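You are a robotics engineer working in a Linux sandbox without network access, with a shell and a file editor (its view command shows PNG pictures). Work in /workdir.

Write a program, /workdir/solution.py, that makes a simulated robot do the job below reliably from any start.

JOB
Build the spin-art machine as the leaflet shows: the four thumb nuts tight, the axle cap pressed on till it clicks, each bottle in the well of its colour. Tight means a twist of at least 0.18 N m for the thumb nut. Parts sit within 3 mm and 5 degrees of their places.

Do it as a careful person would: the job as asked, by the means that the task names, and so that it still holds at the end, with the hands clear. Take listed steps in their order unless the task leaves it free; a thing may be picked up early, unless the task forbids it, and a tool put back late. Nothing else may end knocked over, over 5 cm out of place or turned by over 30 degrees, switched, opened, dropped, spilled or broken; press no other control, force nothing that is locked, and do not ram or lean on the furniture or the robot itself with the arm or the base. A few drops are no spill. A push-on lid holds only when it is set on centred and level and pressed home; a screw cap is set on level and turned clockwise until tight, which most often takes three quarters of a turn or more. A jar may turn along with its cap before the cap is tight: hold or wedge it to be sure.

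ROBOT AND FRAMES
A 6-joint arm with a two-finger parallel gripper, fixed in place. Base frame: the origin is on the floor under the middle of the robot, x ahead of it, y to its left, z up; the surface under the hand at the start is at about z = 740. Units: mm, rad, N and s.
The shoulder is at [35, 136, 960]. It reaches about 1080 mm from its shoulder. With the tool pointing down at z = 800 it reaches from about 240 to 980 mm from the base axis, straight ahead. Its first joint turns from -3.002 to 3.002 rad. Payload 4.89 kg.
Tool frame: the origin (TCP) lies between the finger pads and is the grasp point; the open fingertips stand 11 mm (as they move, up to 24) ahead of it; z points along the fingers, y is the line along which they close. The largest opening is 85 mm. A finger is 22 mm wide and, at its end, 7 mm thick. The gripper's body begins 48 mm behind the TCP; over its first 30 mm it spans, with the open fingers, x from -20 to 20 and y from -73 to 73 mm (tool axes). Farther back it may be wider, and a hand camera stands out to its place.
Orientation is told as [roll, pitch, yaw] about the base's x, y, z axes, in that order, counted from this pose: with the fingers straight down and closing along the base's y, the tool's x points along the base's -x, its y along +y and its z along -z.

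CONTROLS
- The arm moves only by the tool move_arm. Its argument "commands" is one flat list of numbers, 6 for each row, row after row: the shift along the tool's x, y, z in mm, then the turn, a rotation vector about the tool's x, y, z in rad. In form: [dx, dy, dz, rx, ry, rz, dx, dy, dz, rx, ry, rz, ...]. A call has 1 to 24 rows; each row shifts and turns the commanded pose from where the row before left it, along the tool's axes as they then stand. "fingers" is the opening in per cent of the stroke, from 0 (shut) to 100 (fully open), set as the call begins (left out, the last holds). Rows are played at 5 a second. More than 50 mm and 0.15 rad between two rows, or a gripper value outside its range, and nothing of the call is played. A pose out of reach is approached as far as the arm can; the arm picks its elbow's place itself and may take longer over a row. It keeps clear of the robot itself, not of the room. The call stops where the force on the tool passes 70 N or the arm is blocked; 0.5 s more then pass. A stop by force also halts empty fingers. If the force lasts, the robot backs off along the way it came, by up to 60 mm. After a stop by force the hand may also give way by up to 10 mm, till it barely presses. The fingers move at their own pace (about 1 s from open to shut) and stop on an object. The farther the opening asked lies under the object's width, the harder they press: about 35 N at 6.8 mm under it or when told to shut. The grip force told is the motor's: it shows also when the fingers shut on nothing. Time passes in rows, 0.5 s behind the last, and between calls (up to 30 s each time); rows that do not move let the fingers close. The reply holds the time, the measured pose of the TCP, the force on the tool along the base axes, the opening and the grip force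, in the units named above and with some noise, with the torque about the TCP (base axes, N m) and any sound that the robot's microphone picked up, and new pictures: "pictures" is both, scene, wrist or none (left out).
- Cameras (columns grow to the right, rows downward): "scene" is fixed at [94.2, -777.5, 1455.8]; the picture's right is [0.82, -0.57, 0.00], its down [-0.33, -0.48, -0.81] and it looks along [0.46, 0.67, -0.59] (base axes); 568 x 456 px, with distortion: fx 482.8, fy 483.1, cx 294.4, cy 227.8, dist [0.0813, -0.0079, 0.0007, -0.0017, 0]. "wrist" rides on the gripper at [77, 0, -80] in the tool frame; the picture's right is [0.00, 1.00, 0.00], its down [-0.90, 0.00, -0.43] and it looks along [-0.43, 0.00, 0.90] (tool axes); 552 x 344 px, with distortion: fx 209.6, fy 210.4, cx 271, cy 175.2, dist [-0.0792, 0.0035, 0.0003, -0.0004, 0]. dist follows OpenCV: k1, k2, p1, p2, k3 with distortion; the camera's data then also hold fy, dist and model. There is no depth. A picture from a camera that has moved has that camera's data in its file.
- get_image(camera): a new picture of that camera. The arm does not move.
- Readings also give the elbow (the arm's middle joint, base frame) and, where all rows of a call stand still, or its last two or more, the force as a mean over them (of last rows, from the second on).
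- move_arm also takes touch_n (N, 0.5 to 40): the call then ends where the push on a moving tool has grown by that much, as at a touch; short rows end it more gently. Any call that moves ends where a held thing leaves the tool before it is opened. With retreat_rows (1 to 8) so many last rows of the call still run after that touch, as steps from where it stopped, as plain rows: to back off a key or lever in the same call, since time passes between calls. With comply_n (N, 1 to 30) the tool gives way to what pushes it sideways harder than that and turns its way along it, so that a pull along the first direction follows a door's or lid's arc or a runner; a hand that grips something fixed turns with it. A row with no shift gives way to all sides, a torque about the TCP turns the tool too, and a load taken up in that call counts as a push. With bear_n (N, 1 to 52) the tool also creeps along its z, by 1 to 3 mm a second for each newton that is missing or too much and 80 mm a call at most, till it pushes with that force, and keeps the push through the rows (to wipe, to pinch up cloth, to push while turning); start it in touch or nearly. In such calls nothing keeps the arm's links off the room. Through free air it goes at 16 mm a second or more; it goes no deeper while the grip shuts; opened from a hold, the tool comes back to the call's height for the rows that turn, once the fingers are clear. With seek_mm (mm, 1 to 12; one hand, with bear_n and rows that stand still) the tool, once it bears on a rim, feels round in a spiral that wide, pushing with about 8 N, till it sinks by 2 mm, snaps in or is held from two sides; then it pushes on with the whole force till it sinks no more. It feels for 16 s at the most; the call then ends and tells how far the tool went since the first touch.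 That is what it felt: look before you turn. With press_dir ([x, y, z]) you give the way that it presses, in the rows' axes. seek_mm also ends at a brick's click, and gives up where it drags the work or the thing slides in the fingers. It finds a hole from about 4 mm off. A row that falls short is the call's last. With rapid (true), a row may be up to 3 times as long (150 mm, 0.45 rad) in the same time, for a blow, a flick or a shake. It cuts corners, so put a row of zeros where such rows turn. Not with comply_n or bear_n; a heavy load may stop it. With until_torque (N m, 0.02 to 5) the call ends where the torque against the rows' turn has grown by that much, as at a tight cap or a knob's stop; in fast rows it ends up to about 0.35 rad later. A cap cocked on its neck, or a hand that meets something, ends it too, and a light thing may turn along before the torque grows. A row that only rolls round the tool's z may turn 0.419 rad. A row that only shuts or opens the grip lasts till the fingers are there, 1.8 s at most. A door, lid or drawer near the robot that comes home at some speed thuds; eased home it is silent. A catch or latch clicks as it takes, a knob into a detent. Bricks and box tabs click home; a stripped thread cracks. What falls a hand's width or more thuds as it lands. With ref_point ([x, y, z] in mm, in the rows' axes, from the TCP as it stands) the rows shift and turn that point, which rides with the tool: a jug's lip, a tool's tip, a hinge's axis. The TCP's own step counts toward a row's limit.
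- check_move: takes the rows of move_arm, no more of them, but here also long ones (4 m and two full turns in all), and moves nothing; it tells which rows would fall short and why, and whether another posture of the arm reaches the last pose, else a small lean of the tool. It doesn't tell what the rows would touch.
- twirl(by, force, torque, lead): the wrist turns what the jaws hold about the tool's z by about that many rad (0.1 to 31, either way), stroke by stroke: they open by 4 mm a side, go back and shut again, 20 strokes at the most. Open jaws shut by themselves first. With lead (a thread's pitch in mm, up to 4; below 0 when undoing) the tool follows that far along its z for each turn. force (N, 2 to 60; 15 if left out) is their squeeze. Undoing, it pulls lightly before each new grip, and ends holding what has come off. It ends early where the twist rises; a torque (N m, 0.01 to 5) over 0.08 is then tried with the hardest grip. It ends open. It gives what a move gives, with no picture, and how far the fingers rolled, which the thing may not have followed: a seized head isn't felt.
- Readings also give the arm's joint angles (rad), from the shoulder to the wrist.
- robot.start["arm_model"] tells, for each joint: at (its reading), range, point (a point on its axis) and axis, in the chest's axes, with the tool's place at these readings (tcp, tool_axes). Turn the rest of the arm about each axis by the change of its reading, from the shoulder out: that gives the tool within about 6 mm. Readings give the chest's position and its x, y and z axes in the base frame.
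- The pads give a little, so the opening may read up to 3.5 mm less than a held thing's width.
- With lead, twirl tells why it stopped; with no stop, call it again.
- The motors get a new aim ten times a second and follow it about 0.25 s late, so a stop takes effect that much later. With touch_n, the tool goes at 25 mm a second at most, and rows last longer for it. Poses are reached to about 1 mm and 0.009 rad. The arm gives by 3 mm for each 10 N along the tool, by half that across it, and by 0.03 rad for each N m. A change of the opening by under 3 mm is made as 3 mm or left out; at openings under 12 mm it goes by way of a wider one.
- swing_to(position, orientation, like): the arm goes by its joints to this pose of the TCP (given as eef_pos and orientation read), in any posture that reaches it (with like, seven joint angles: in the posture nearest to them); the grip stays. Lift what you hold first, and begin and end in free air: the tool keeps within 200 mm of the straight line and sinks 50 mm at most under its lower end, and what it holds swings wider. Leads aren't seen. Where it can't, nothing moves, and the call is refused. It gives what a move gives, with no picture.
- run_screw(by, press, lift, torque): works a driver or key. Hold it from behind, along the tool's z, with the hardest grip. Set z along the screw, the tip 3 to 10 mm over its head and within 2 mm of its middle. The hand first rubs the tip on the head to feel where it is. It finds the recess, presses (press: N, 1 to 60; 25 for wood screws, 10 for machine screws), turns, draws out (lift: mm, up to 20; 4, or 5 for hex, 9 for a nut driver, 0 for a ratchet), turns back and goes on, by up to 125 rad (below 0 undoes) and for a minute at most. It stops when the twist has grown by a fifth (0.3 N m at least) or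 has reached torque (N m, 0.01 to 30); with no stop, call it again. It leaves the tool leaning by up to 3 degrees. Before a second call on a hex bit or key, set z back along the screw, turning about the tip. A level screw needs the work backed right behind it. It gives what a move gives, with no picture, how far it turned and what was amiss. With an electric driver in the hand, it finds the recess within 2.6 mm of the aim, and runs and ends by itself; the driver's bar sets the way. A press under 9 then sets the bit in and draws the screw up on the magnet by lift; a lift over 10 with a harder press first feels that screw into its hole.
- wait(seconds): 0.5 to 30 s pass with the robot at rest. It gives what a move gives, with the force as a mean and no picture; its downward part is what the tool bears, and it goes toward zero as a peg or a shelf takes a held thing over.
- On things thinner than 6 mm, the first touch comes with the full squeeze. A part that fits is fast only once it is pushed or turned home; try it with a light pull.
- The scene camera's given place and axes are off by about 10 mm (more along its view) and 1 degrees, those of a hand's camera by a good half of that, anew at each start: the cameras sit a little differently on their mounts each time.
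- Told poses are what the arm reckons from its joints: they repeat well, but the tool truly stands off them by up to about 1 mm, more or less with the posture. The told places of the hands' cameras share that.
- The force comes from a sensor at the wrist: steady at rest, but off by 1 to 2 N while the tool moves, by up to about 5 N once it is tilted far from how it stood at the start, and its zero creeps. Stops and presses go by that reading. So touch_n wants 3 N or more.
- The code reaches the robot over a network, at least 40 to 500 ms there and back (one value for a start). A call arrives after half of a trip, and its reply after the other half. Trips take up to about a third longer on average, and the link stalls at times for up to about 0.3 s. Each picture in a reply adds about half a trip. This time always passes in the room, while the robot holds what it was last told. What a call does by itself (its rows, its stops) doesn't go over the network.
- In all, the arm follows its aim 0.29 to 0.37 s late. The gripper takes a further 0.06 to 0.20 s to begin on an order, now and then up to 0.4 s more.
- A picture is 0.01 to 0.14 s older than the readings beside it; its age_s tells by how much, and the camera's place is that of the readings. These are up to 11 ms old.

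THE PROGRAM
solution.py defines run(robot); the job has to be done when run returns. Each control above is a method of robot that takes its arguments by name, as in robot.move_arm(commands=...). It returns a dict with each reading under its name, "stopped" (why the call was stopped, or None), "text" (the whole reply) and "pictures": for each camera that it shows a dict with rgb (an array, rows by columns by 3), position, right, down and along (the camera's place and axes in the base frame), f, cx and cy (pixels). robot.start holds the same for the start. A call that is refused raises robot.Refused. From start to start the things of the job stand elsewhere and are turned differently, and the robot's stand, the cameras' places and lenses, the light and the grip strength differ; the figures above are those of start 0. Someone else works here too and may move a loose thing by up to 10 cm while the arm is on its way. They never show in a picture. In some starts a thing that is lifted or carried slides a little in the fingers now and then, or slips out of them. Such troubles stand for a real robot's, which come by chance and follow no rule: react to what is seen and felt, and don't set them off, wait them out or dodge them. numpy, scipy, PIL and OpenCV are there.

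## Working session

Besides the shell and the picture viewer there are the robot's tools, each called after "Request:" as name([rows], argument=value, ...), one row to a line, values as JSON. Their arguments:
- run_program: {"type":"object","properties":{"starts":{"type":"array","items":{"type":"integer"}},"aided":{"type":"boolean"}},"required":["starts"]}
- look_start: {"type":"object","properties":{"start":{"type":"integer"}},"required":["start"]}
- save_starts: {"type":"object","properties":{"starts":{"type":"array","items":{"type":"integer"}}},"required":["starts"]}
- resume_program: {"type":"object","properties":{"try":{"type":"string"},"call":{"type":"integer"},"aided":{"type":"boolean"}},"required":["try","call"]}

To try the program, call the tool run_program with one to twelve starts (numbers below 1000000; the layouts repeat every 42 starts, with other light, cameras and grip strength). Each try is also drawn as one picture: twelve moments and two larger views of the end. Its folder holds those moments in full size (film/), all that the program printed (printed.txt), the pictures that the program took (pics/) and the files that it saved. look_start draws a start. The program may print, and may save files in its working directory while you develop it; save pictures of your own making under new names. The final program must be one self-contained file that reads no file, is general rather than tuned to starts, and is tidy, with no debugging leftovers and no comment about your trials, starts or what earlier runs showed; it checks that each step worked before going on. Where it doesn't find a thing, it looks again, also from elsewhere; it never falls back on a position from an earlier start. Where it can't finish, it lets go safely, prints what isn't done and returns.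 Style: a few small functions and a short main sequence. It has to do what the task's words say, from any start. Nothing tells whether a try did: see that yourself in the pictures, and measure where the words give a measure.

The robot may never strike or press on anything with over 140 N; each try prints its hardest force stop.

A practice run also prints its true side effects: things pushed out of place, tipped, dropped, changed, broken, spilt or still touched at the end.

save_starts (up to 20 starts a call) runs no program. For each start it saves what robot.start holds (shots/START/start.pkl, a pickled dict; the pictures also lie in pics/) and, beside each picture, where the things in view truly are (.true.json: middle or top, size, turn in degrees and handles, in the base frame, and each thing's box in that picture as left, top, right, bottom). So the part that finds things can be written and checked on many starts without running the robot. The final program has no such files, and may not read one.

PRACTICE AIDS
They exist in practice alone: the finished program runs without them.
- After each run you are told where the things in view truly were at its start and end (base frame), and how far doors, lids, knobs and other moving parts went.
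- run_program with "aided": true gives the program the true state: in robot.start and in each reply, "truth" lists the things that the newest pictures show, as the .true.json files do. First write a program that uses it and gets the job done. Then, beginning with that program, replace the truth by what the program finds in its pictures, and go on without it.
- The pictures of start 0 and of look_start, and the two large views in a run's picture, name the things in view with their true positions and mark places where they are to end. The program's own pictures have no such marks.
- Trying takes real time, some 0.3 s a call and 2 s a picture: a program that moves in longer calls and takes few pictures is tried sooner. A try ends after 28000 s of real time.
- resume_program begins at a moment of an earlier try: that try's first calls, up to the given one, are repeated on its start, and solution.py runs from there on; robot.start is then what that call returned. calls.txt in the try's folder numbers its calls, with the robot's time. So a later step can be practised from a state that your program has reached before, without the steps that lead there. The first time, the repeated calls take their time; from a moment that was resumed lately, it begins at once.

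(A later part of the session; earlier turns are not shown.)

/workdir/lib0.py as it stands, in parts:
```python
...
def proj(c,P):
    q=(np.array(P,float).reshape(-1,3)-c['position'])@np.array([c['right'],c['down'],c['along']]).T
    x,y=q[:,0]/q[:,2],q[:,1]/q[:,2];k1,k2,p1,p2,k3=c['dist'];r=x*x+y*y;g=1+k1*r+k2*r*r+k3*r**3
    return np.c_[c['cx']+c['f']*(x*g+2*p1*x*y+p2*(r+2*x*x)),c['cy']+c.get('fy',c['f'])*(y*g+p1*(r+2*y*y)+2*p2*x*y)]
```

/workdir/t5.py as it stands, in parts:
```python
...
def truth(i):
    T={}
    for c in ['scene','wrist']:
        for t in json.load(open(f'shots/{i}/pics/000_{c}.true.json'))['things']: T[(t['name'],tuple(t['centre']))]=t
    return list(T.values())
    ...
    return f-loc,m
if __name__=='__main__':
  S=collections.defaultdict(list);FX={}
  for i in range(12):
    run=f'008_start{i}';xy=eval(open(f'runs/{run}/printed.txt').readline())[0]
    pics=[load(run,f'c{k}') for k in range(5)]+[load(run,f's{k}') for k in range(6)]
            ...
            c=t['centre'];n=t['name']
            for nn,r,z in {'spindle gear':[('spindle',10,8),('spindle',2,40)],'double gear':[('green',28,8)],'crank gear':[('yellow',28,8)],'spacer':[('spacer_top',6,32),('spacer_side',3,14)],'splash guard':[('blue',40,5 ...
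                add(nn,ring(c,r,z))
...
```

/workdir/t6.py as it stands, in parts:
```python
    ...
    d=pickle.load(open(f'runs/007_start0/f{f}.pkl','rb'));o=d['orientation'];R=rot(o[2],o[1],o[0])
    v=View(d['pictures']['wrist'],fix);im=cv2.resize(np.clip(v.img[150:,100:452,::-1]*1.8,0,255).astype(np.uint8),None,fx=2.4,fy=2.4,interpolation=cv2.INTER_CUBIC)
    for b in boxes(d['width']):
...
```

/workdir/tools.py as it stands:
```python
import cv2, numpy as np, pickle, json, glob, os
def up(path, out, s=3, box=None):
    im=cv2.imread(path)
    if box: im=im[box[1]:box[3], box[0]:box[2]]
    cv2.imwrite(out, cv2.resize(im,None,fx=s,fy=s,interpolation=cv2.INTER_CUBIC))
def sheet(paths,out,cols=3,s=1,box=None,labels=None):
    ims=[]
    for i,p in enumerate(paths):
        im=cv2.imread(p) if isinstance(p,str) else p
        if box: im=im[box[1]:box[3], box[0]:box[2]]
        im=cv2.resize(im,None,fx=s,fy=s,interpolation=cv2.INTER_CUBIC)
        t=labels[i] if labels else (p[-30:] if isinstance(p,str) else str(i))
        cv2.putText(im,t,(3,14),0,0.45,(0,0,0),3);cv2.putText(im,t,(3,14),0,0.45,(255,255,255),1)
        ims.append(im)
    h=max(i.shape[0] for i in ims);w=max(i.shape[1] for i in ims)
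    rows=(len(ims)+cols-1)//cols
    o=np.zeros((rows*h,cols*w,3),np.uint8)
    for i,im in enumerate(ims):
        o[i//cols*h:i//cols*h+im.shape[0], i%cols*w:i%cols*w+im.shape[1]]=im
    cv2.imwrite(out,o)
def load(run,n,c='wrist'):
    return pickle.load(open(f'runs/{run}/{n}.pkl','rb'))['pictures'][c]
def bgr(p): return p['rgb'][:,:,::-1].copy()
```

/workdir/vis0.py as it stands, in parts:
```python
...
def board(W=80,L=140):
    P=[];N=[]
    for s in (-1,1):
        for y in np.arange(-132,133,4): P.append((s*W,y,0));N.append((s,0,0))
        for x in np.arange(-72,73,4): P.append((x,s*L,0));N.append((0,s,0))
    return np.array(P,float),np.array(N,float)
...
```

```bash
cd /workdir && python - <<'E'
from tools import *
from lib0 import proj
P={'turn':(740,-416,750,60),'guard':(708,-229,755,85),'crank':(737,-100,755,45),'nut':(395,143,746,25),'bottle':(353,352,780,55)}
ims=[]
for n,(x,y,z,r) in P.items():
  for k in range(3):
    p=load('006_start0',f'{n}{k}');uv=proj(p,[x,y,z])[0];d=np.linalg.norm(np.array(p['position'])-[x,y,z]);h=int(r*210/d)+14
    im=cv2.getRectSubPix(bgr(p),(2*h,2*h),tuple(map(float,uv)));im=np.clip(im*1.3,0,255).astype(np.uint8)
    ims.append(cv2.resize(im,(260,260),interpolation=cv2.INTER_CUBIC))
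sheet(ims,'v/a.png',6)
E
```

```text
(no output)
```

View /workdir/v/a.png

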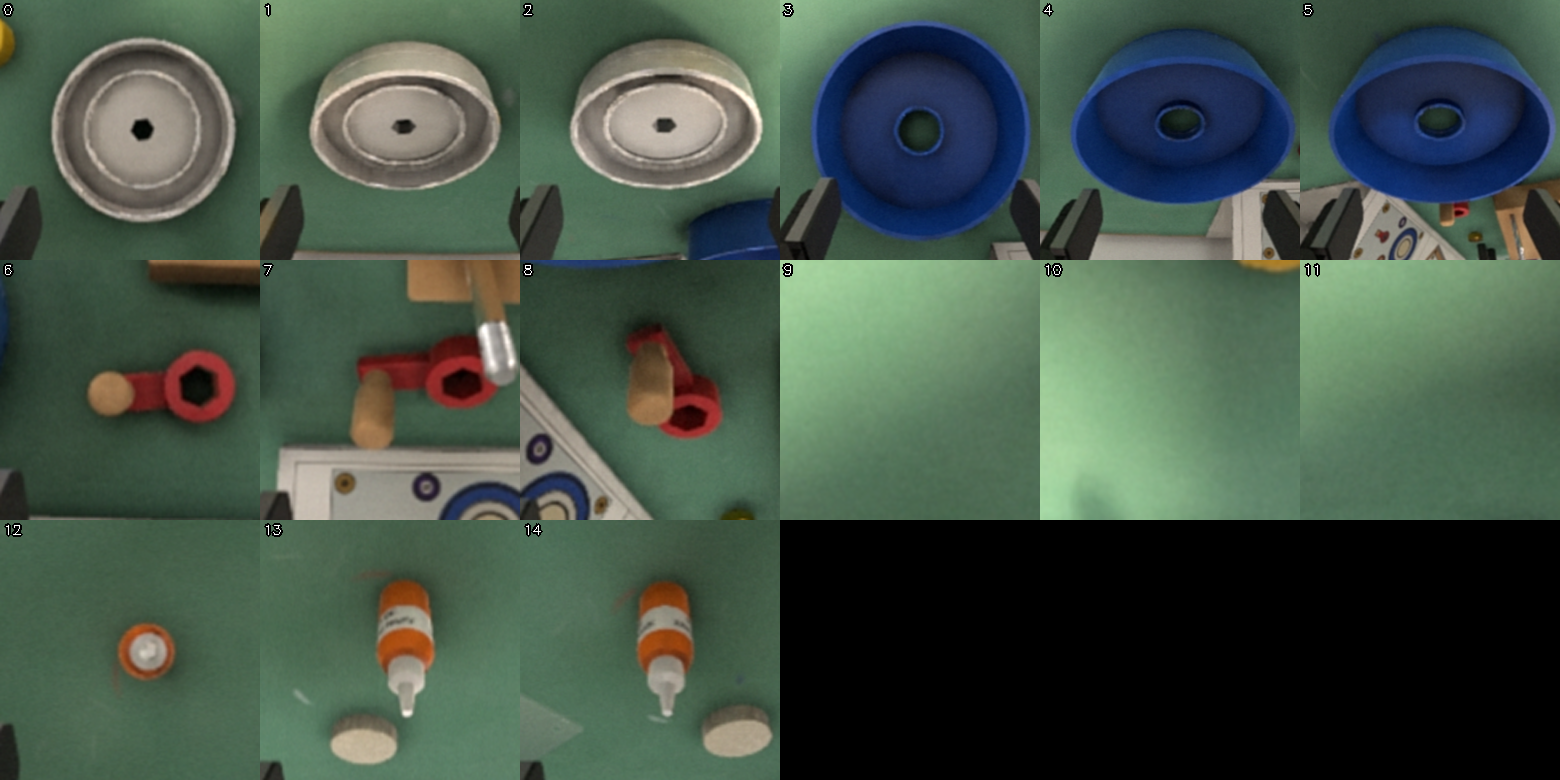

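```bash
mkdir -p /workdir/src && cd /workdir/src && cat > p1.py <<'E'
"""Builds the spin-art machine of the leaflet. Lengths are in mm, angles in rad."""
from collections import namedtuple

import cv2
import numpy as np
from scipy.optimize import least_squares
from scipy.spatial.transform import Rotation

PI = np.pi
TABLE = 740.0
CELL = 2.0
CORNER = np.array([150.0, -800.0])
GRID = (550, 900)

# ---------------------------------------------------------------- the kit

# Ranges of log(R/G), log(B/G) and log(G), each counted from the table top nearby.
COLOURS = {
    'table': ((-.15, .15), (-.17, .15), (-.8, .7)),
    'wood': ((.42, .95), (-.5, -.02), (-.8, .9)),
    'green': ((-3, -.17), (-3, .02), (-2, 1)),
    'red': ((.95, 4), (-.05, 1), (-3, .4)),
    'yellow': ((.3, .85), (-4, -.45), (-.7, 1.5)),
    'brass': ((.36, .8), (-1.5, -.36), (-1.1, .7)),
    'orange': ((.58, 2), (-2, -.08), (-1.5, .5)),
    'purple': ((.12, 1.1), (.4, 3), (-3, .2)),
    'blue': ((-2, .12), (.45, 3), (-2, .5)),
    'black': ((.04, .55), (-.02, .5), (-4, -.25)),
    'pale': ((.15, .5), (-.04, .36), (-.3, 2)),
}

# A part is a stack of upright tubes. teeth: 6 for a hexagon, more for a gear, -6 for a hexagonal bore.
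Tube = namedtuple('Tube', 'r bore low top teeth phase x y', defaults=(0, 0, 0, 0))
# A ring of points on a part that show a colour or, with shows=False, do not.
Mark = namedtuple('Mark', 'colour r z shows x y', defaults=(True, 0, 0))
# period: the turn after which it looks the same (0 if round); tip: height of the fingertips in a grip;
# grips: (x, y, turn of the hand, width) in the part's frame.
Kind = namedtuple('Kind', 'tubes marks period tip grips')

AROUND = np.arange(36) * PI / 18
AXLE, MIDDLE, SPINDLE = (61, 0), (-2.5, 0), (-60, 0)
STUDS = [(123, 63), (-123, -63), (123, -63), (-123, 63)]
PURPLE_WELL, ORANGE_WELL = (21, -59.5), (21, 59.5)
PLATE = (140, 80)
BOARD_TOP = 28
BOARD = ([Tube(11, 0, 0, 9.5, 0, 0, *AXLE), Tube(4, 0, 9.5, 71, 0, 0, *AXLE),
          Tube(4, 0, 0, 28.5, 0, 0, *MIDDLE), Tube(4, 0, 0, 24.5, 0, 0, *SPINDLE)]
         + [Tube(3, 0, 0, 48, 0, 0, *stud) for stud in STUDS])


def centre_grips(width, turns=AROUND):
    return [(0, 0, turn, width) for turn in turns]


def bottle(colour):
    return Kind([Tube(13.5, 0, 0, 47), Tube(8, 0, 53, 64), Tube(2.5, 0, 64, 80)],
                [Mark(colour, 11, 44), Mark(colour, 7, 0), Mark('pale', 2, 60), Mark(colour, 24, 25, False)],
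                0, 30, centre_grips(27))


KINDS = {
    'double gear': Kind(
        [Tube(41.7, 0, 0, 8, 26), Tube(20.8, 0, 8, 18, 12), Tube(8.6, 4.3, 18, 30)],
        [Mark('green', 30, 8), Mark('green', 12, 18), Mark('green', 52, 4, False)],
        PI, 20, centre_grips(17.2)),
    'spindle gear': Kind(
        [Tube(20.8, 0, 0, 8, 12, PI / 12), Tube(7, 0, 8, 48), Tube(4.6, 0, 48, 57.5, 6)],
        [Mark('red', 13, 8), Mark('red', 2, 44), Mark('red', 29, 4, False)],
        PI / 3, 26, centre_grips(14)),
    'crank gear': Kind(
        [Tube(47.7, 0, 0, 8, 30, PI / 30), Tube(10.9, 0, 8, 35), Tube(8, 4.2, 35, 51, 6)],
        [Mark('yellow', 37, 8), Mark('yellow', 22, 8), Mark('yellow', 57, 4, False)],
        PI / 3, 16, centre_grips(21.8)),
    'spacer': Kind(
        [Tube(8.8, 3.4, 0, 32)],
        [Mark('black', 4, 3), Mark('black', 4, 29), Mark('black', 20, 16, False)],
        0, 12, centre_grips(17.6)),
    'cover': Kind(
        [Tube(17, 14.2, 4, 20, 0, 0, *PURPLE_WELL), Tube(17, 14.2, 4, 20, 0, 0, *ORANGE_WELL),
         Tube(17, 11.8, 4, 13.3, 0, 0, *AXLE), Tube(14.8, 8.6, 4, 15, 0, 0, *SPINDLE)],
        [Mark('purple', 15.5, 14, True, *PURPLE_WELL), Mark('orange', 15.5, 14, True, *ORANGE_WELL),
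         Mark('pale', 14.4, 12, True, *AXLE), Mark('pale', 11.7, 13, True, *SPINDLE)],
        2 * PI, 5.5, [(*ring, turn, width) for ring, width in ((AXLE, 34), (SPINDLE, 29.6))
                      for turn in (PI / 2, -PI / 2)]),
    'thumb nut': Kind(
        [Tube(13, 3.2, 4, 13)],
        [Mark('brass', 9, 12), Mark('brass', 21, 8, False)],
        0, 3, centre_grips(26)),
    'splash guard': Kind(
        [Tube(68, 65, 36, 40), Tube(17.5, 15.5, 3, 10.5), Tube(58, 15.5, 0, 3)],
        [Mark('blue', 36, 4), Mark('blue', 60, 34), Mark('blue', 84, 30, False)],
        0, 4.5, centre_grips(35)),
    'turntable': Kind(
        [Tube(46, 43, 0, 20), Tube(31.5, 29, 8, 11.5), Tube(29, 5.5, 0, 8, -6)],
        [Mark('pale', 18, 8), Mark('pale', 41, 18), Mark('pale', 57, 12, False)],
        PI / 3, 10, [(-44.5 * side * np.sin(turn), 44.5 * side * np.cos(turn), turn, 3)
                     for turn in AROUND for side in (1, -1)]),
    'canvas': Kind(
        [Tube(28, 0, 0, 16)],
        [Mark('pale', 22, 16), Mark('pale', 3, 16), Mark('pale', 38, 10, False)],
        0, 5.5, centre_grips(56)),
    'crank': Kind(
        [Tube(15, 8.4, 0, 14.5, -6), Tube(8, 0, 16, 39, 0, 0, 35.7)],
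        [Mark('red', 12, 13), Mark('wood', 3, 35, True, 35.7), Mark('red', 24, 8, False)],
        2 * PI, 4, centre_grips(30, (0, PI))),
    'axle cap': Kind(
        [Tube(8.8, 0, 0, 13)],
        [Mark('black', 5, 8), Mark('black', 17, 8, False), Mark('black', 3, 36, False)],
        0, 4, centre_grips(17.6)),
    'purple bottle': bottle('purple'),
    'orange bottle': bottle('orange'),
}

# The leaflet's steps: a part, its place on the board and the height of its foot over the board's top.
STEPS = ([('double gear', MIDDLE, 0), ('spindle gear', SPINDLE, 0), ('crank gear', AXLE, 9.5)]
         + [('spacer', stud, 0) for stud in STUDS] + [('cover', (0, 0), 32)]
         + [('thumb nut', stud, 36) for stud in STUDS]
         + [('splash guard', SPINDLE, 36), ('turntable', SPINDLE, 48), ('canvas', SPINDLE, 56),
            ('crank', AXLE, 45.5), ('axle cap', AXLE, 61),
            ('purple bottle', PURPLE_WELL, 36), ('orange bottle', ORANGE_WELL, 36)])


# ---------------------------------------------------------------- geometry

def frame(x=0.0, y=0.0, z=0.0, turn=(0, 0, 0)):
    """A pose as a 4 x 4 matrix; turn is a rotation vector or an angle about z."""
    pose = np.eye(4)
    pose[:3, :3] = Rotation.from_rotvec((0, 0, turn) if np.isscalar(turn) else turn).as_matrix()
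    pose[:3, 3] = x, y, z
    return pose


def carry(pose, points):
    return np.asarray(points, float) @ pose[:3, :3].T + pose[:3, 3]


def heading(pose):
    return np.arctan2(pose[1, 0], pose[0, 0])


def wrap(angle, period=2 * PI):
    return (angle + period / 2) % period - period / 2


def apart(a, b):
    """The level distance between two poses."""
    return np.hypot(*(a - b)[:2, 3])


def ring(r, angles, z, x=0.0, y=0.0):
    return np.stack([x + r * np.cos(angles), y + r * np.sin(angles), np.full(len(angles), z)], 1)


def radii(tube, angles):
    """The outer and inner radius of a tube in these directions."""
    outer, inner = np.full(np.shape(angles), tube.r), np.full(np.shape(angles), tube.bore)
    if tube.teeth:
        off = np.abs(wrap(angles - tube.phase, 2 * PI / abs(tube.teeth)))
        if tube.teeth > 6:
            outer = outer - np.interp(off * tube.teeth / (2 * PI), [.09, .2, .33], [0, 2.8, 6.3])
        elif tube.teeth > 0:
            outer = outer / np.cos(off)
        else:
            inner = inner / np.cos(off)
    return outer, inner


def finger_length(width):
    """How far the fingertips stand ahead of the TCP."""
    return np.sqrt(57 ** 2 - (width / 2 - 6) ** 2) - 32.7


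def finger_boxes(width):
    """Opposite corners of the boxes that make up both fingers, in the tool's frame."""
    half, tip = width / 2, finger_length(width)
    boxes = [((-11, half, tip - 37), (11, half + 7.5, tip)),
             ((-7, half, tip - 37), (7, half + 13, tip - 11)),
             ((-14, half, tip - 58), (14, half + 24, tip - 37)),
             ((-20, half, -78), (20, min(half + 45, 73), tip - 50))]
    return [np.array(box) * (1, side, 1) for box in boxes for side in (1, -1)]


def box_points(box, step):
    axes = [np.linspace(a, b, int(abs(b - a) / step) + 2) for a, b in zip(*box)]
    return np.stack(np.meshgrid(*axes), -1).reshape(-1, 3)


def tool_pose(reply):
    pose = frame(*reply['eef_pos'])
    pose[:3, :3] = Rotation.from_euler('xyz', reply['orientation']).as_matrix() * (-1, 1, -1)
    return pose


E
cat > p2.py <<'E'
# ---------------------------------------------------------------- seeing

class View:
    """A wrist picture with its camera. trim corrects the camera's told place (mm) and axes (0.01 rad)."""

    def __init__(self, reply, trim):
        self.picture = picture = reply['pictures']['wrist']
        self.rgb = cv2.GaussianBlur(picture['rgb'].astype(np.float32), (0, 0), 0.7)
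        self.lens = np.array([[picture['f'], 0, picture['cx']], [0, picture['fy'], picture['cy']], [0, 0, 1]])
        self.dist = np.array(picture['dist'], float)
        self.told = Rotation.from_matrix([picture['right'], picture['down'], picture['along']]).as_matrix()
        self.tool, self.width = tool_pose(reply), reply['width']
        self.tint = self.against_table()
        self.maps = {}
        self.correct(trim)
        self.mask_fingers()

    def correct(self, trim):
        self.eye = self.picture['position'] + trim[:3] @ self.told
        self.axes = Rotation.from_rotvec(trim[3:6] / 100).as_matrix() @ self.told
        return self

    def mask_fingers(self):
        self.free = np.zeros(self.rgb.shape[:2], np.uint8)
        self.free[4:-4, 4:-4] = 1
        for box in finger_boxes(self.width):
            corners = self.project(carry(self.tool, box_points(box, 100)))
            cv2.fillConvexPoly(self.free, cv2.convexHull(np.int32(corners.round())), 0)
        self.free = cv2.erode(self.free, np.ones((7, 7)))

    def against_table(self):
        red, green, blue = np.log(self.rgb + 6).transpose(2, 0, 1)
        tint = np.dstack([red - green, blue - green, green])
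        table = (tint[..., 0] < -.12) & (tint[..., 1] < .05) & (green > np.log(45))
        usual = np.median(tint[table], 0) if table.sum() > 500 else np.array([-.32, -.23, 4.7])
        weight = np.float32((np.abs(tint - usual)[..., :2] < (.14, .12)).all(2) & table)
        near = cv2.GaussianBlur(np.dstack([tint * weight[..., None], weight]), (0, 0), 14)
        return tint - (near[..., :3] + usual * 1e-3) / (near[..., 3:] + 1e-3)

    def colour(self, name):
        """How well each pixel has this colour, from 0 to 1."""
        if name not in self.maps:
            low, high = np.transpose(COLOURS[name])
            inside = np.minimum(self.tint - low, high - self.tint) / (.1, .1, .3)
            self.maps[name] = np.float32(np.clip(inside.min(2) + .5, 0, 1))
        return self.maps[name]

    def project(self, points):
        seen = (points - self.eye) @ self.axes.T
        x, y = np.moveaxis(seen[..., :2] / np.maximum(seen[..., 2:], 1), -1, 0)
        k1, k2, p1, p2, k3 = self.dist
        rr = np.minimum(x * x + y * y, 4.5)
        gain = 1 + rr * (k1 + rr * (k2 + rr * k3))
        bent = np.stack([x * gain + 2 * p1 * x * y + p2 * (rr + 2 * x * x),
                         y * gain + 2 * p2 * x * y + p1 * (rr + 2 * y * y)], -1)
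        return bent * np.diag(self.lens)[:2] + self.lens[:2, 2]

    def on_plane(self, mask, z):
        """Where the pixels of a mask lie, if they are at height z."""
        pixels = np.argwhere(mask & (self.free > 0))[:, None, ::-1].astype(float)
        if not len(pixels):
            return np.zeros((0, 2))
        flat = cv2.undistortPointsIter(pixels, self.lens, self.dist, None, None, (3, 30, 1e-3))[:, 0]
        rays = np.c_[flat, np.ones(len(flat))] @ self.axes
        rays = rays[rays[:, 2] < -.3]
        return self.eye[:2] + rays[:, :2] * (z - self.eye[2]) / rays[:, 2:]

    def read(self, image, pixels):
        """The nearest pixels' values; those outside the picture read as its rim."""
        u, v = np.moveaxis(np.clip(pixels + .5, 0, np.array(image.shape[1::-1]) - 1).astype(int), -1, 0)
        return image[v, u]

    def across(self, points, tangents, reach):
        """Colour profiles across the edges through these points, in steps of half a pixel."""
        pixels = self.project(points)
        along = self.project(points + .2 * tangents) - pixels
        normals = along[:, ::-1] * (1, -1) / (np.linalg.norm(along, axis=1)[:, None] + 1e-9)
        lines = pixels[:, None] + normals[:, None] * np.arange(-reach, reach + .1, .5)[:, None]
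        profiles = cv2.remap(self.rgb, np.float32(lines), None, cv2.INTER_LINEAR)
        return pixels, normals, profiles, self.read(self.free, lines).all(1)


def peaks(steps):
    """For each row of half-pixel samples, the offset of its peak from the middle, and its height."""
    best = steps[:, 1:-1].argmax(1)
    before, peak, after = (steps[np.arange(len(steps)), best + k] for k in range(3))
    shift = np.clip(.5 * (before - after) / np.minimum(before - 2 * peak + after, -1e-6), -1, 1)
    return .5 * (best + 1 + shift - (steps.shape[1] - 1) / 2), peak * (peak >= np.maximum(before, after))


def outline(tubes, eye):
    """Points and tangents of the edges that an eye sees, all in the part's frame."""
    points, tangents = [], []
    for tube in tubes:
        count = int(max(36, tube.r * (9 if tube.teeth > 6 else 4)))
        angles = np.arange(count) * 2 * PI / count + .01
        for side, z in [(0, tube.top), (0, tube.low), (1, tube.top)][:3 if tube.bore else 2]:
            here, onward = (ring(radii(tube, a)[side], a, z, tube.x, tube.y) for a in (angles, angles + 1e-3))
            points.append(here)
            tangents.append(onward - here)
        dx, dy = eye[0] - tube.x, eye[1] - tube.y
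        if tube.teeth <= 0 and np.hypot(dx, dy) > tube.r:
            flanks = np.arctan2(dy, dx) + np.arccos(tube.r / np.hypot(dx, dy)) * np.array([-1, 1])
            for z in np.arange(tube.low + 1, tube.top - .9, 1.5):
                points.append(ring(tube.r, flanks, z, tube.x, tube.y))
                tangents.append([(0, 0, 1)] * 2)
    points, tangents = np.vstack(points), np.vstack(tangents)
    sight = (eye - points) / np.linalg.norm(eye - points, axis=1)[:, None]
    x, y, z = (points + sight * np.r_[.7:10:.7, 10:90:2][:, None, None]).T
    shown = np.ones(len(points), bool)
    for tube in tubes:
        outer, inner = radii(tube, np.arctan2(y - tube.y, x - tube.x))
        r = np.hypot(x - tube.x, y - tube.y)
        shown &= ~((r < outer - .15) & (r > inner + .15) & (z > tube.low) & (z < tube.top)).any(1)
    return points[shown], tangents[shown] / np.linalg.norm(tangents[shown], axis=1)[:, None]


def edges(view, tubes, pose, reach):
    """Outline points with the nearest picture edge of each: its pixel, its normal and its strength."""
    points, tangents = outline(tubes, carry(np.linalg.inv(pose), view.eye))
    pixels, normals, profiles, free = view.across(carry(pose, points), tangents @ pose[:3, :3].T, reach + 1)
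    shades = np.sqrt(profiles + 4)
    offsets, strength = peaks(np.linalg.norm(shades[:, 2:] - shades[:, :-2], axis=2))
    return points[free], (pixels + normals * offsets[:, None])[free], normals[free], strength[free]


def fit(view, tubes, pose, slack, reaches=(4, 2.5, 1.5, 1.5)):
    """Moves a pose onto the edges in the picture. slack: how far it may shift and turn (base axes).
    Gives the pose and the share of the outline that then lies on an edge."""
    def moved(change):
        turned = frame(turn=change[3:] * slack[3:]) @ pose
        turned[:3, 3] = pose[:3, 3] + change[:3] * slack[:3]
        return turned

    def misses(change):
        return ((view.project(carry(moved(change), points)) - pixels) * normals).sum(1)

    slack, change = np.array(slack, float), np.zeros(6)
    for reach in reaches:
        points, pixels, normals, strength = edges(view, tubes, moved(change), reach)
        if len(points) < 15:
            return pose, 0.0
        weight = np.clip(strength / .7, 0, 1)
        change = least_squares(lambda c: np.r_[misses(c) * weight, .5 * c], change,
                               loss='soft_l1' if reach > 2 else 'cauchy', f_scale=.5).x
    return moved(change), np.mean((np.abs(misses(change)) < .8) & (strength > .25))


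def best_turn(view, kind, pose):
    """Turns a toothed or hexagonal part to where its outline meets the strongest edges."""
    def strength(turned):
        return np.sqrt(edges(view, kind.tubes, turned, .5)[3]).mean()

    if not 0 < kind.period < 2 * PI:
        return pose
    return max((pose @ frame(turn=turn) for turn in np.arange(0, kind.period, PI / 120)), key=strength)


def likeness(kind, views, places):
    """How well the part's marks show at each of these places (x, y, z, turn), from 0 to 1."""
    cos, sin = np.cos(places[:, 3:]), np.sin(places[:, 3:])
    scores = []
    for mark in kind.marks:
        x, y, z = ring(mark.r, AROUND[::3], mark.z, mark.x, mark.y).T
        points = np.stack([x * cos - y * sin, x * sin + y * cos, z + 0 * cos], -1) + places[:, None, :3]
        total, weights = 0, 1e-3
        for view in views:
            pixels = view.project(points)
            weight = view.read(view.free, pixels) * (300 / np.linalg.norm(points - view.eye, axis=2)) ** 4
            shown = view.read(view.colour(mark.colour), pixels)
            total = total + (weight * (shown if mark.shows else 1 - shown)).sum(1)
            weights = weights + weight.sum(1)
        scores.append(total / weights)
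    return np.prod(scores, 0) ** (1 / len(scores))


def spot(kind, views, z, allowed):
    """Likely poses of a part that stands at height z, each with its likeness, the best first."""
    mark = kind.marks[0]
    seen = np.vstack([view.on_plane(view.colour(mark.colour) > .5, z + mark.z) for view in views])
    seen = np.unique((seen / 3).round(), axis=0) * 3
    if mark.r > 5:
        seen = (seen[:, None] + ring(mark.r, AROUND[::3], 0)[:, :2]).reshape(-1, 2)
        seen, votes = np.unique((seen / 3).round(), axis=0, return_counts=True)
        seen = seen[votes >= 6] * 3
    seen = seen[allowed(seen)]
    turns = np.arange(90) * PI / 45 if kind.period == 2 * PI else [0]
    places = np.vstack([np.c_[seen - frame(turn=turn)[:2, :2] @ (mark.x, mark.y),
                              np.tile((z, turn), (len(seen), 1))] for turn in turns])
    for count in range(1, len(kind.marks) + 1):
        scores = likeness(kind._replace(marks=kind.marks[:count]), views, places)
        places, scores = places[scores > .25], scores[scores > .25]
    found = []
    while len(places):
        best = scores.argmax()
        near = np.hypot(*(places - places[best])[:, :2].T) < 1.8 * kind.tubes[0].r
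        level = near & (scores > .95 * scores[best])
        found.append((frame(*places[level, :3].mean(0), places[best, 3]), scores[best]))
        places, scores = places[~near], scores[~near]
    return found


def rough_board(view):
    """The pose of the board's top, from the largest patch of wood in the picture."""
    wood = cv2.morphologyEx(np.uint8(view.colour('wood') > .5), cv2.MORPH_OPEN, np.ones((7, 7)))
    count, labels, stats, _ = cv2.connectedComponentsWithStats(wood)
    if count < 2:
        return None
    patch = view.on_plane(labels == 1 + stats[1:, 4].argmax(), TABLE + BOARD_TOP)
    if len(patch) < 500:
        return None
    middle, size, degrees = cv2.minAreaRect(np.float32(patch))
    if np.abs(np.sort(size) - np.sort(PLATE) * 2).max() > 45:
        return None
    return frame(*middle, TABLE + BOARD_TOP, np.radians(degrees) + (size[1] > size[0]) * PI / 2)


def board_edges(view, board, reach):
    """Points on the rim of the board's top where wood meets table in the picture, with pixels and normals."""
    corners = np.array([(1, 1, 0), (-1, 1, 0), (-1, -1, 0), (1, -1, 0)]) * (*PLATE, 0)
    sides = list(zip(corners, np.roll(corners, 1, 0)))
    points = np.vstack([np.linspace(a, b, 50)[2:-2] for a, b in sides])
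    tangents = np.repeat([np.sign(b - a) for a, b in sides], 46, 0)
    outward = np.cross((0, 0, 1), tangents)
    pixels, normals, profiles, free = view.across(carry(board, points), tangents @ board[:3, :3].T, reach + 4)
    red, green, blue = profiles.transpose(2, 0, 1)
    warmth = (red - green) / (red + green + 10)
    meets = (warmth[:, :-16] > .03) & (warmth[:, 16:] < -.06) & (blue < green)[:, 16:]
    offsets, strength = peaks(((red - green)[:, 6:-10] - (red - green)[:, 10:-6]) * meets)
    sharp = ((carry(np.linalg.inv(board), view.eye) - points) * outward).sum(1) < -2
    good = free & sharp & (strength > 0)
    return points[good], (pixels + normals * offsets[:, None])[good], normals[good]


def fit_board(views, board, trim, calibrate=False):
    """Fits the board's pose to its rim in the pictures and, if asked, the camera's trim as well.
    Gives both, and how many rim points agree."""
    def unpack(x):
        return board @ frame(x[0], x[1], 0, x[2] / 100), x[4:] if calibrate else trim

    def misses(x):
        pose, tried = unpack(x)
        return np.concatenate([((view.correct(tried).project(carry(pose, points)) - pixels) * normals).sum(1)
                               for view, (points, pixels, normals) in zip(views, rims)]) + x[3]

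    x = np.r_[np.zeros(4), trim][:10 if calibrate else 4]
    for reach in (20, 10, 4, 2.5):
        rims = [board_edges(view.correct(unpack(x)[1]), unpack(x)[0], reach) for view in views]
        x = least_squares(lambda y: np.r_[misses(y), .02 * y, .5 * y[3]], x,
                          loss='soft_l1', f_scale=max(.3, reach / 10)).x
    return *unpack(x), np.sum(np.abs(misses(x)) < .8)


E
cd .. && cat > o1.py <<'E'
import sys,pickle,json,time,warnings
exec(open('src/p1.py').read()+open('src/p2.py').read())
from t5 import truth
np.set_printoptions(precision=2,suppress=True,linewidth=200)
NM={'gear cover':'cover','round canvas':'canvas'}
def rep(run,n): return pickle.load(open(f'runs/{run}/{n}.pkl','rb'))
def survey(i):
    run=f'008_start{i}'
    V=[View(rep(run,n),np.zeros(6)) for n in ['home']+[f's{k}' for k in range(6)]+[f'c{k}' for k in range(5)]]
    b=rough_board(V[0]);b,trim,n=fit_board(V,b,np.zeros(6),True)
    for v in V: v.mask_fingers()
    return V,b,trim,n
if __name__=='__main__':
  FX=pickle.load(open('fx.pkl','rb'))
  for i in eval(sys.argv[1]):
    t0=time.time();V,b,trim,n=survey(i)
    print('start',i,b[:2,3],np.degrees(heading(b)).round(1),trim-FX[i][:6],n,round(time.time()-t0,1))
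    T=truth(i)
    def allowed(p):
        d=p-b[:2,3];return (abs(d[:,0])<350)&(abs(d[:,1])<560)&~((abs(d[:,0])<85)&(abs(d[:,1])<145))&~((d[:,0]>177)&(d[:,1]>-215)&(d[:,1]<200))
    for name,kind in KINDS.items():
        t0=time.time();f=spot(kind,V[:7],TABLE,allowed);n=sum(s[0]==name for s in STEPS)
        tt=[t for t in T if NM.get(t['name'],t['name'])==name or ('bottle' in name and 'bottle' in t['name'])]
        out=[]
        for p,s in f[:n+1]:
            d=min([np.hypot(*(p[:2,3]-t['centre'][:2])) for t in tt]+[999])
            out.append(f'{s:.2f}/{d:.0f}')
        print(f'  {name}:',*out[:n],'|',*out[n:],f'({time.time()-t0:.1f}s)',end=';')
    print()
E
python o1.py "range(3)"
```

```text
start 0 [608.59  40.24] 90.0 [-0.01 -0.08  0.08  0.02 -0.02 -0.02] 1453 0.7
  double gear: 1.00/1 | (0.1s);  spindle gear: 0.99/1 | 0.71/278 (0.1s);  crank gear: 1.00/2 | (0.2s);  spacer: 0.94/3 0.86/2 0.84/187 0.83/3 | 0.79/4 (0.1s);  cover: 0.97/1 | (1.5s);  thumb nut: 1.00/1 1.00/291 1.00/2 0.99/110 | 0.93/547 (0.1s);  splash guard: 0.98/2 | (0.3s);  turntable: 0.95/2 | 0.67/979 (1.6s);  canvas: 0.99/0 | 0.81/939 (1.5s);  crank: 0.97/14 | 0.51/21 (1.2s);  axle cap: 0.93/999 | 0.82/999 (0.1s);  purple bottle: 0.85/1 | 0.46/270 (0.1s);  orange bottle: 0.74/1 | 0.50/200 (0.1s);
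start 1 [607.37 141.06] 90.0 [ 0.04 -0.16  0.    0.05  0.   -0.  ] 1439 0.6
  double gear: 1.00/1 | (0.1s);  spindle gear: 0.99/1 | 0.64/346 (0.1s);  crank gear: 1.00/2 | (0.1s);  spacer: 0.81/3 0.78/5 0.76/5 0.76/219 | 0.67/4 (0.1s);  cover: 0.96/1 | (1.1s);  thumb nut: 1.00/495 1.00/2 1.00/1 0.99/64 | 0.92/593 (0.1s);  splash guard: 0.98/1 | (0.2s);  turntable: 0.96/1 | 0.69/654 (1.7s);  canvas: 0.98/1 | 0.82/974 (1.7s);  crank: 0.97/14 | 0.44/21 (1.1s);  axle cap: 0.91/999 | 0.83/999 (0.1s);  purple bottle: 0.85/2 | 0.45/223 (0.1s);  orange bottle: 0.82/1 | 0.54/143 (0.1s);
start 2 [758.51 191.11] 90.1 [ 0.12  0.05 -0.04 -0.01  0.02  0.01] 1327 0.6
  double gear: 1.00/0 | (0.1s);  spindle gear: 0.98/4 | 0.58/471 (0.1s);  crank gear: 1.00/2 | (0.1s);  spacer: 0.86/2 0.85/6 0.80/289 0.80/2 | 0.72/2 (0.1s);  cover: 0.95/1 | (1.1s);  thumb nut: 1.00/1 1.00/2 0.98/494 0.97/159 | 0.95/636 (0.1s);  splash guard: 0.98/3 | (0.3s);  turntable: 0.94/3 | 0.78/625 (1.6s);  canvas: 0.98/1 | 0.83/432 (1.6s);  crank: 0.95/14 | 0.43/469 (1.1s);  axle cap: 0.84/999 | 0.82/999 (0.1s);  purple bottle: 0.83/0 | 0.48/191 (0.1s);  orange bottle: 0.78/1 | 0.42/87 (0.0s);
```

```bash
cd /workdir && cat > o2.py <<'E'
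from o1 import *
from tools import sheet
ims=[];labs=[]
for i in eval(sys.argv[1]):
    V,b,trim,n=survey(i)
    def allowed(p):
        d=p-b[:2,3];return (abs(d[:,0])<350)&(abs(d[:,1])<560)&~((abs(d[:,0])<85)&(abs(d[:,1])<145))&~((d[:,0]>177)&(d[:,1]>-215)&(d[:,1]<200))
    for name,k in [('spacer',6),('axle cap',3),('thumb nut',5)]:
        for p,s in (spot(KINDS[name],V[:7],TABLE,allowed)+[(frame(600,0,740),0)]*5)[:k]:
            c=p[:3,3]+[0,0,10]
            v=min(V[:7],key=lambda v:np.linalg.norm(v.eye-c)+1e3*(1-v.read(v.free,v.project(c))))
            ims.append(cv2.resize(cv2.getRectSubPix(v.picture['rgb'][...,::-1].copy(),(44,44),tuple(map(float,v.project(c)))),(110,110),interpolation=cv2.INTER_CUBIC));labs.append(f'{name[:5]} {s:.2f}')
sheet(ims,'v/a.png',14,labels=labs)
E
python o2.py "range(8)"
```

```text
(no output)
```

View /workdir/v/a.png

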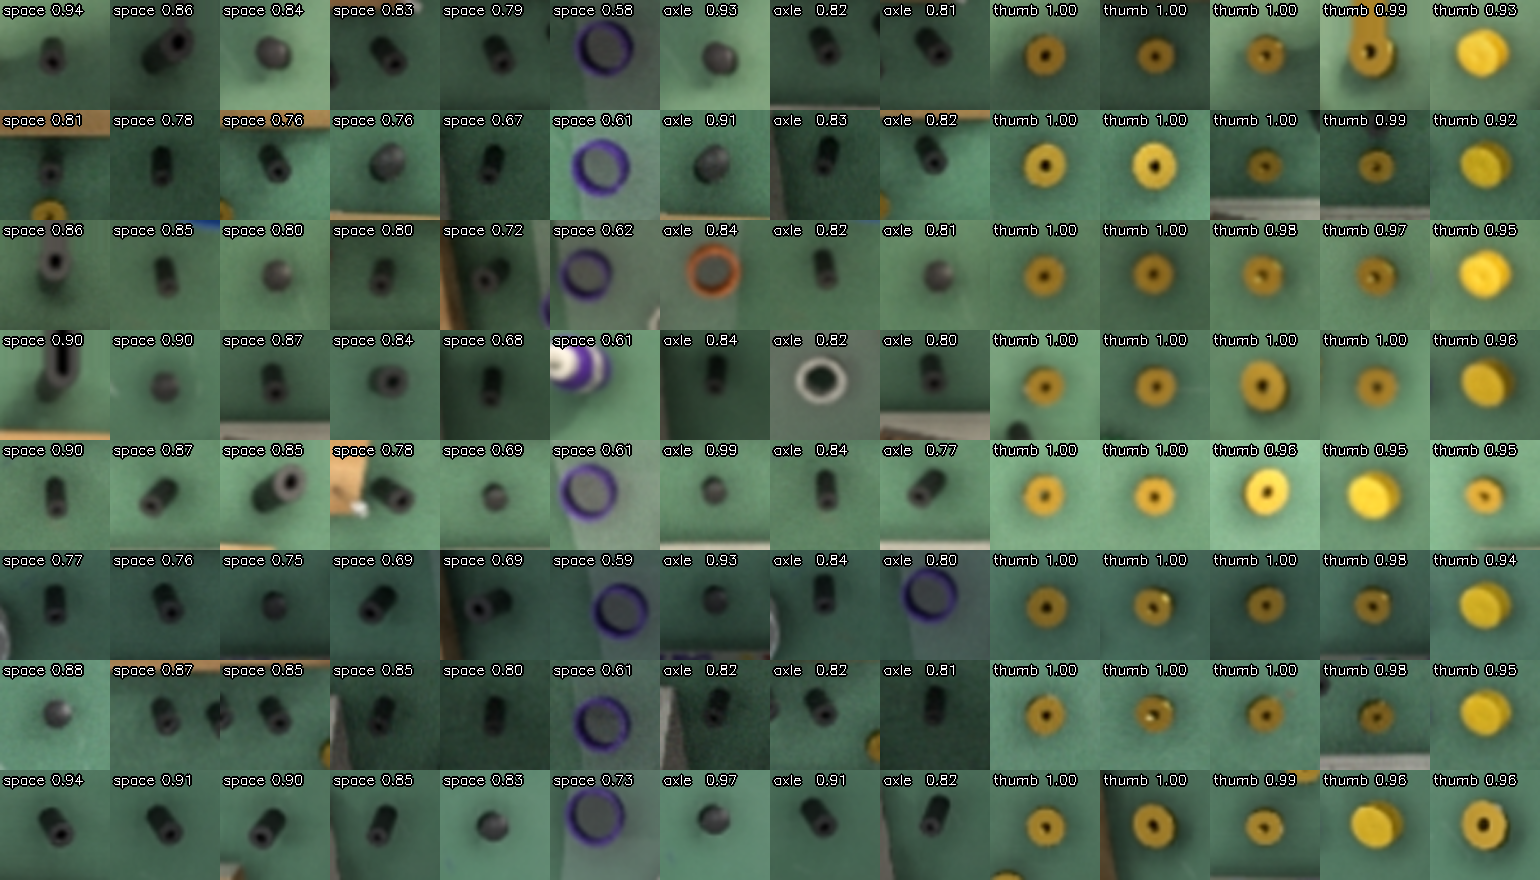

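```bash
cd /workdir && python - <<'E'
import re
s=open('src/p1.py').read()
a=s.index("# Ranges of log");b=s.index("# A part is a stack")
s=s[:a]+'''# Ranges of redness, blueness, brightness and brightness less twice the redness. They are logarithms,
# counted from the table top nearby.
ANY = (-9, 9)
COLOURS = {
    'table': ((-.15, .15), (-.17, .15), (-.8, .7), ANY),
    'wood': ((.42, .95), (-.5, -.02), (-.8, .9), ANY),
    'green': ((-3, -.17), (-3, .02), (-2, 1), ANY),
    'red': ((.95, 4), (-.05, 1), (-3, .4), ANY),
    'yellow': ((.3, .85), (-4, -.45), (-.7, 1.5), ANY),
    'brass': ((.36, .8), (-1.5, -.36), (-1.1, .7), ANY),
    'orange': ((.58, 2), (-2, -.08), (-1.5, .5), ANY),
    'purple': ((.12, 1.1), (.4, 3), (-3, .2), ANY),
    'blue': ((-2, .12), (.45, 3), (-2, .5), ANY),
    'black': ((-.12, .55), (-.12, .42), (-4, -.1), (-9, -.62)),
    'pale': ((.15, .5), (-.04, .36), (-.3, 2), ANY),
}

'''+s[b:]
open('src/p1.py','w').write(s)
s=open('src/p2.py').read()
s=s.replace("""        return tint - (near[..., :3] + usual * 1e-3) / (near[..., 3:] + 1e-3)
""","""        tint -= (near[..., :3] + usual * 1e-3) / (near[..., 3:] + 1e-3)
        return np.dstack([tint, tint[..., 2] - 2 * tint[..., 0]])
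""").replace("(.1, .1, .3)\n","(.1, .1, .3, .3)\n")
open('src/p2.py','w').write(s)
E
cat > o2.py <<'E'
from o1 import *
from tools import sheet
ims=[];labs=[]
def share(kind,V,p):
    c=p[:3,3]+[0,0,10]
    W=sorted([v for v in V if v.read(v.free,v.project(c))],key=lambda v:np.linalg.norm(v.eye-c))[:3]
    r=[fit(v,kind.tubes,p,(2,2,0,0,0,0),(2.5,1.5)) for v in W]
    return np.mean([x[1] for x in r]+[0]*(not r))
for i in eval(sys.argv[1]):
    V,b,trim,n=survey(i)
    def allowed(p):
        d=p-b[:2,3];return (abs(d[:,0])<350)&(abs(d[:,1])<560)&~((abs(d[:,0])<85)&(abs(d[:,1])<145))&~((d[:,0]>177)&(d[:,1]>-215)&(d[:,1]<200))
    for name,k in [('spacer',6),('axle cap',3),('thumb nut',5)]:
        for p,s in (spot(KINDS[name],V[:7],TABLE,allowed)+[(frame(600,0,740),0)]*5)[:k]:
            c=p[:3,3]+[0,0,10]
            v=min(V[:7],key=lambda v:np.linalg.norm(v.eye-c)+1e3*(1-v.read(v.free,v.project(c))))
            ims.append(cv2.resize(cv2.getRectSubPix(v.picture['rgb'][...,::-1].copy(),(44,44),tuple(map(float,v.project(c)))),(110,110),interpolation=cv2.INTER_CUBIC));labs.append(f'{name[:2]} {s:.2f} {share(KINDS[name],V[:7],p):.2f}')
sheet(ims,'v/a.png',14,labels=labs)
E
python o2.py "range(8)"
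```

```text
(no output)
```

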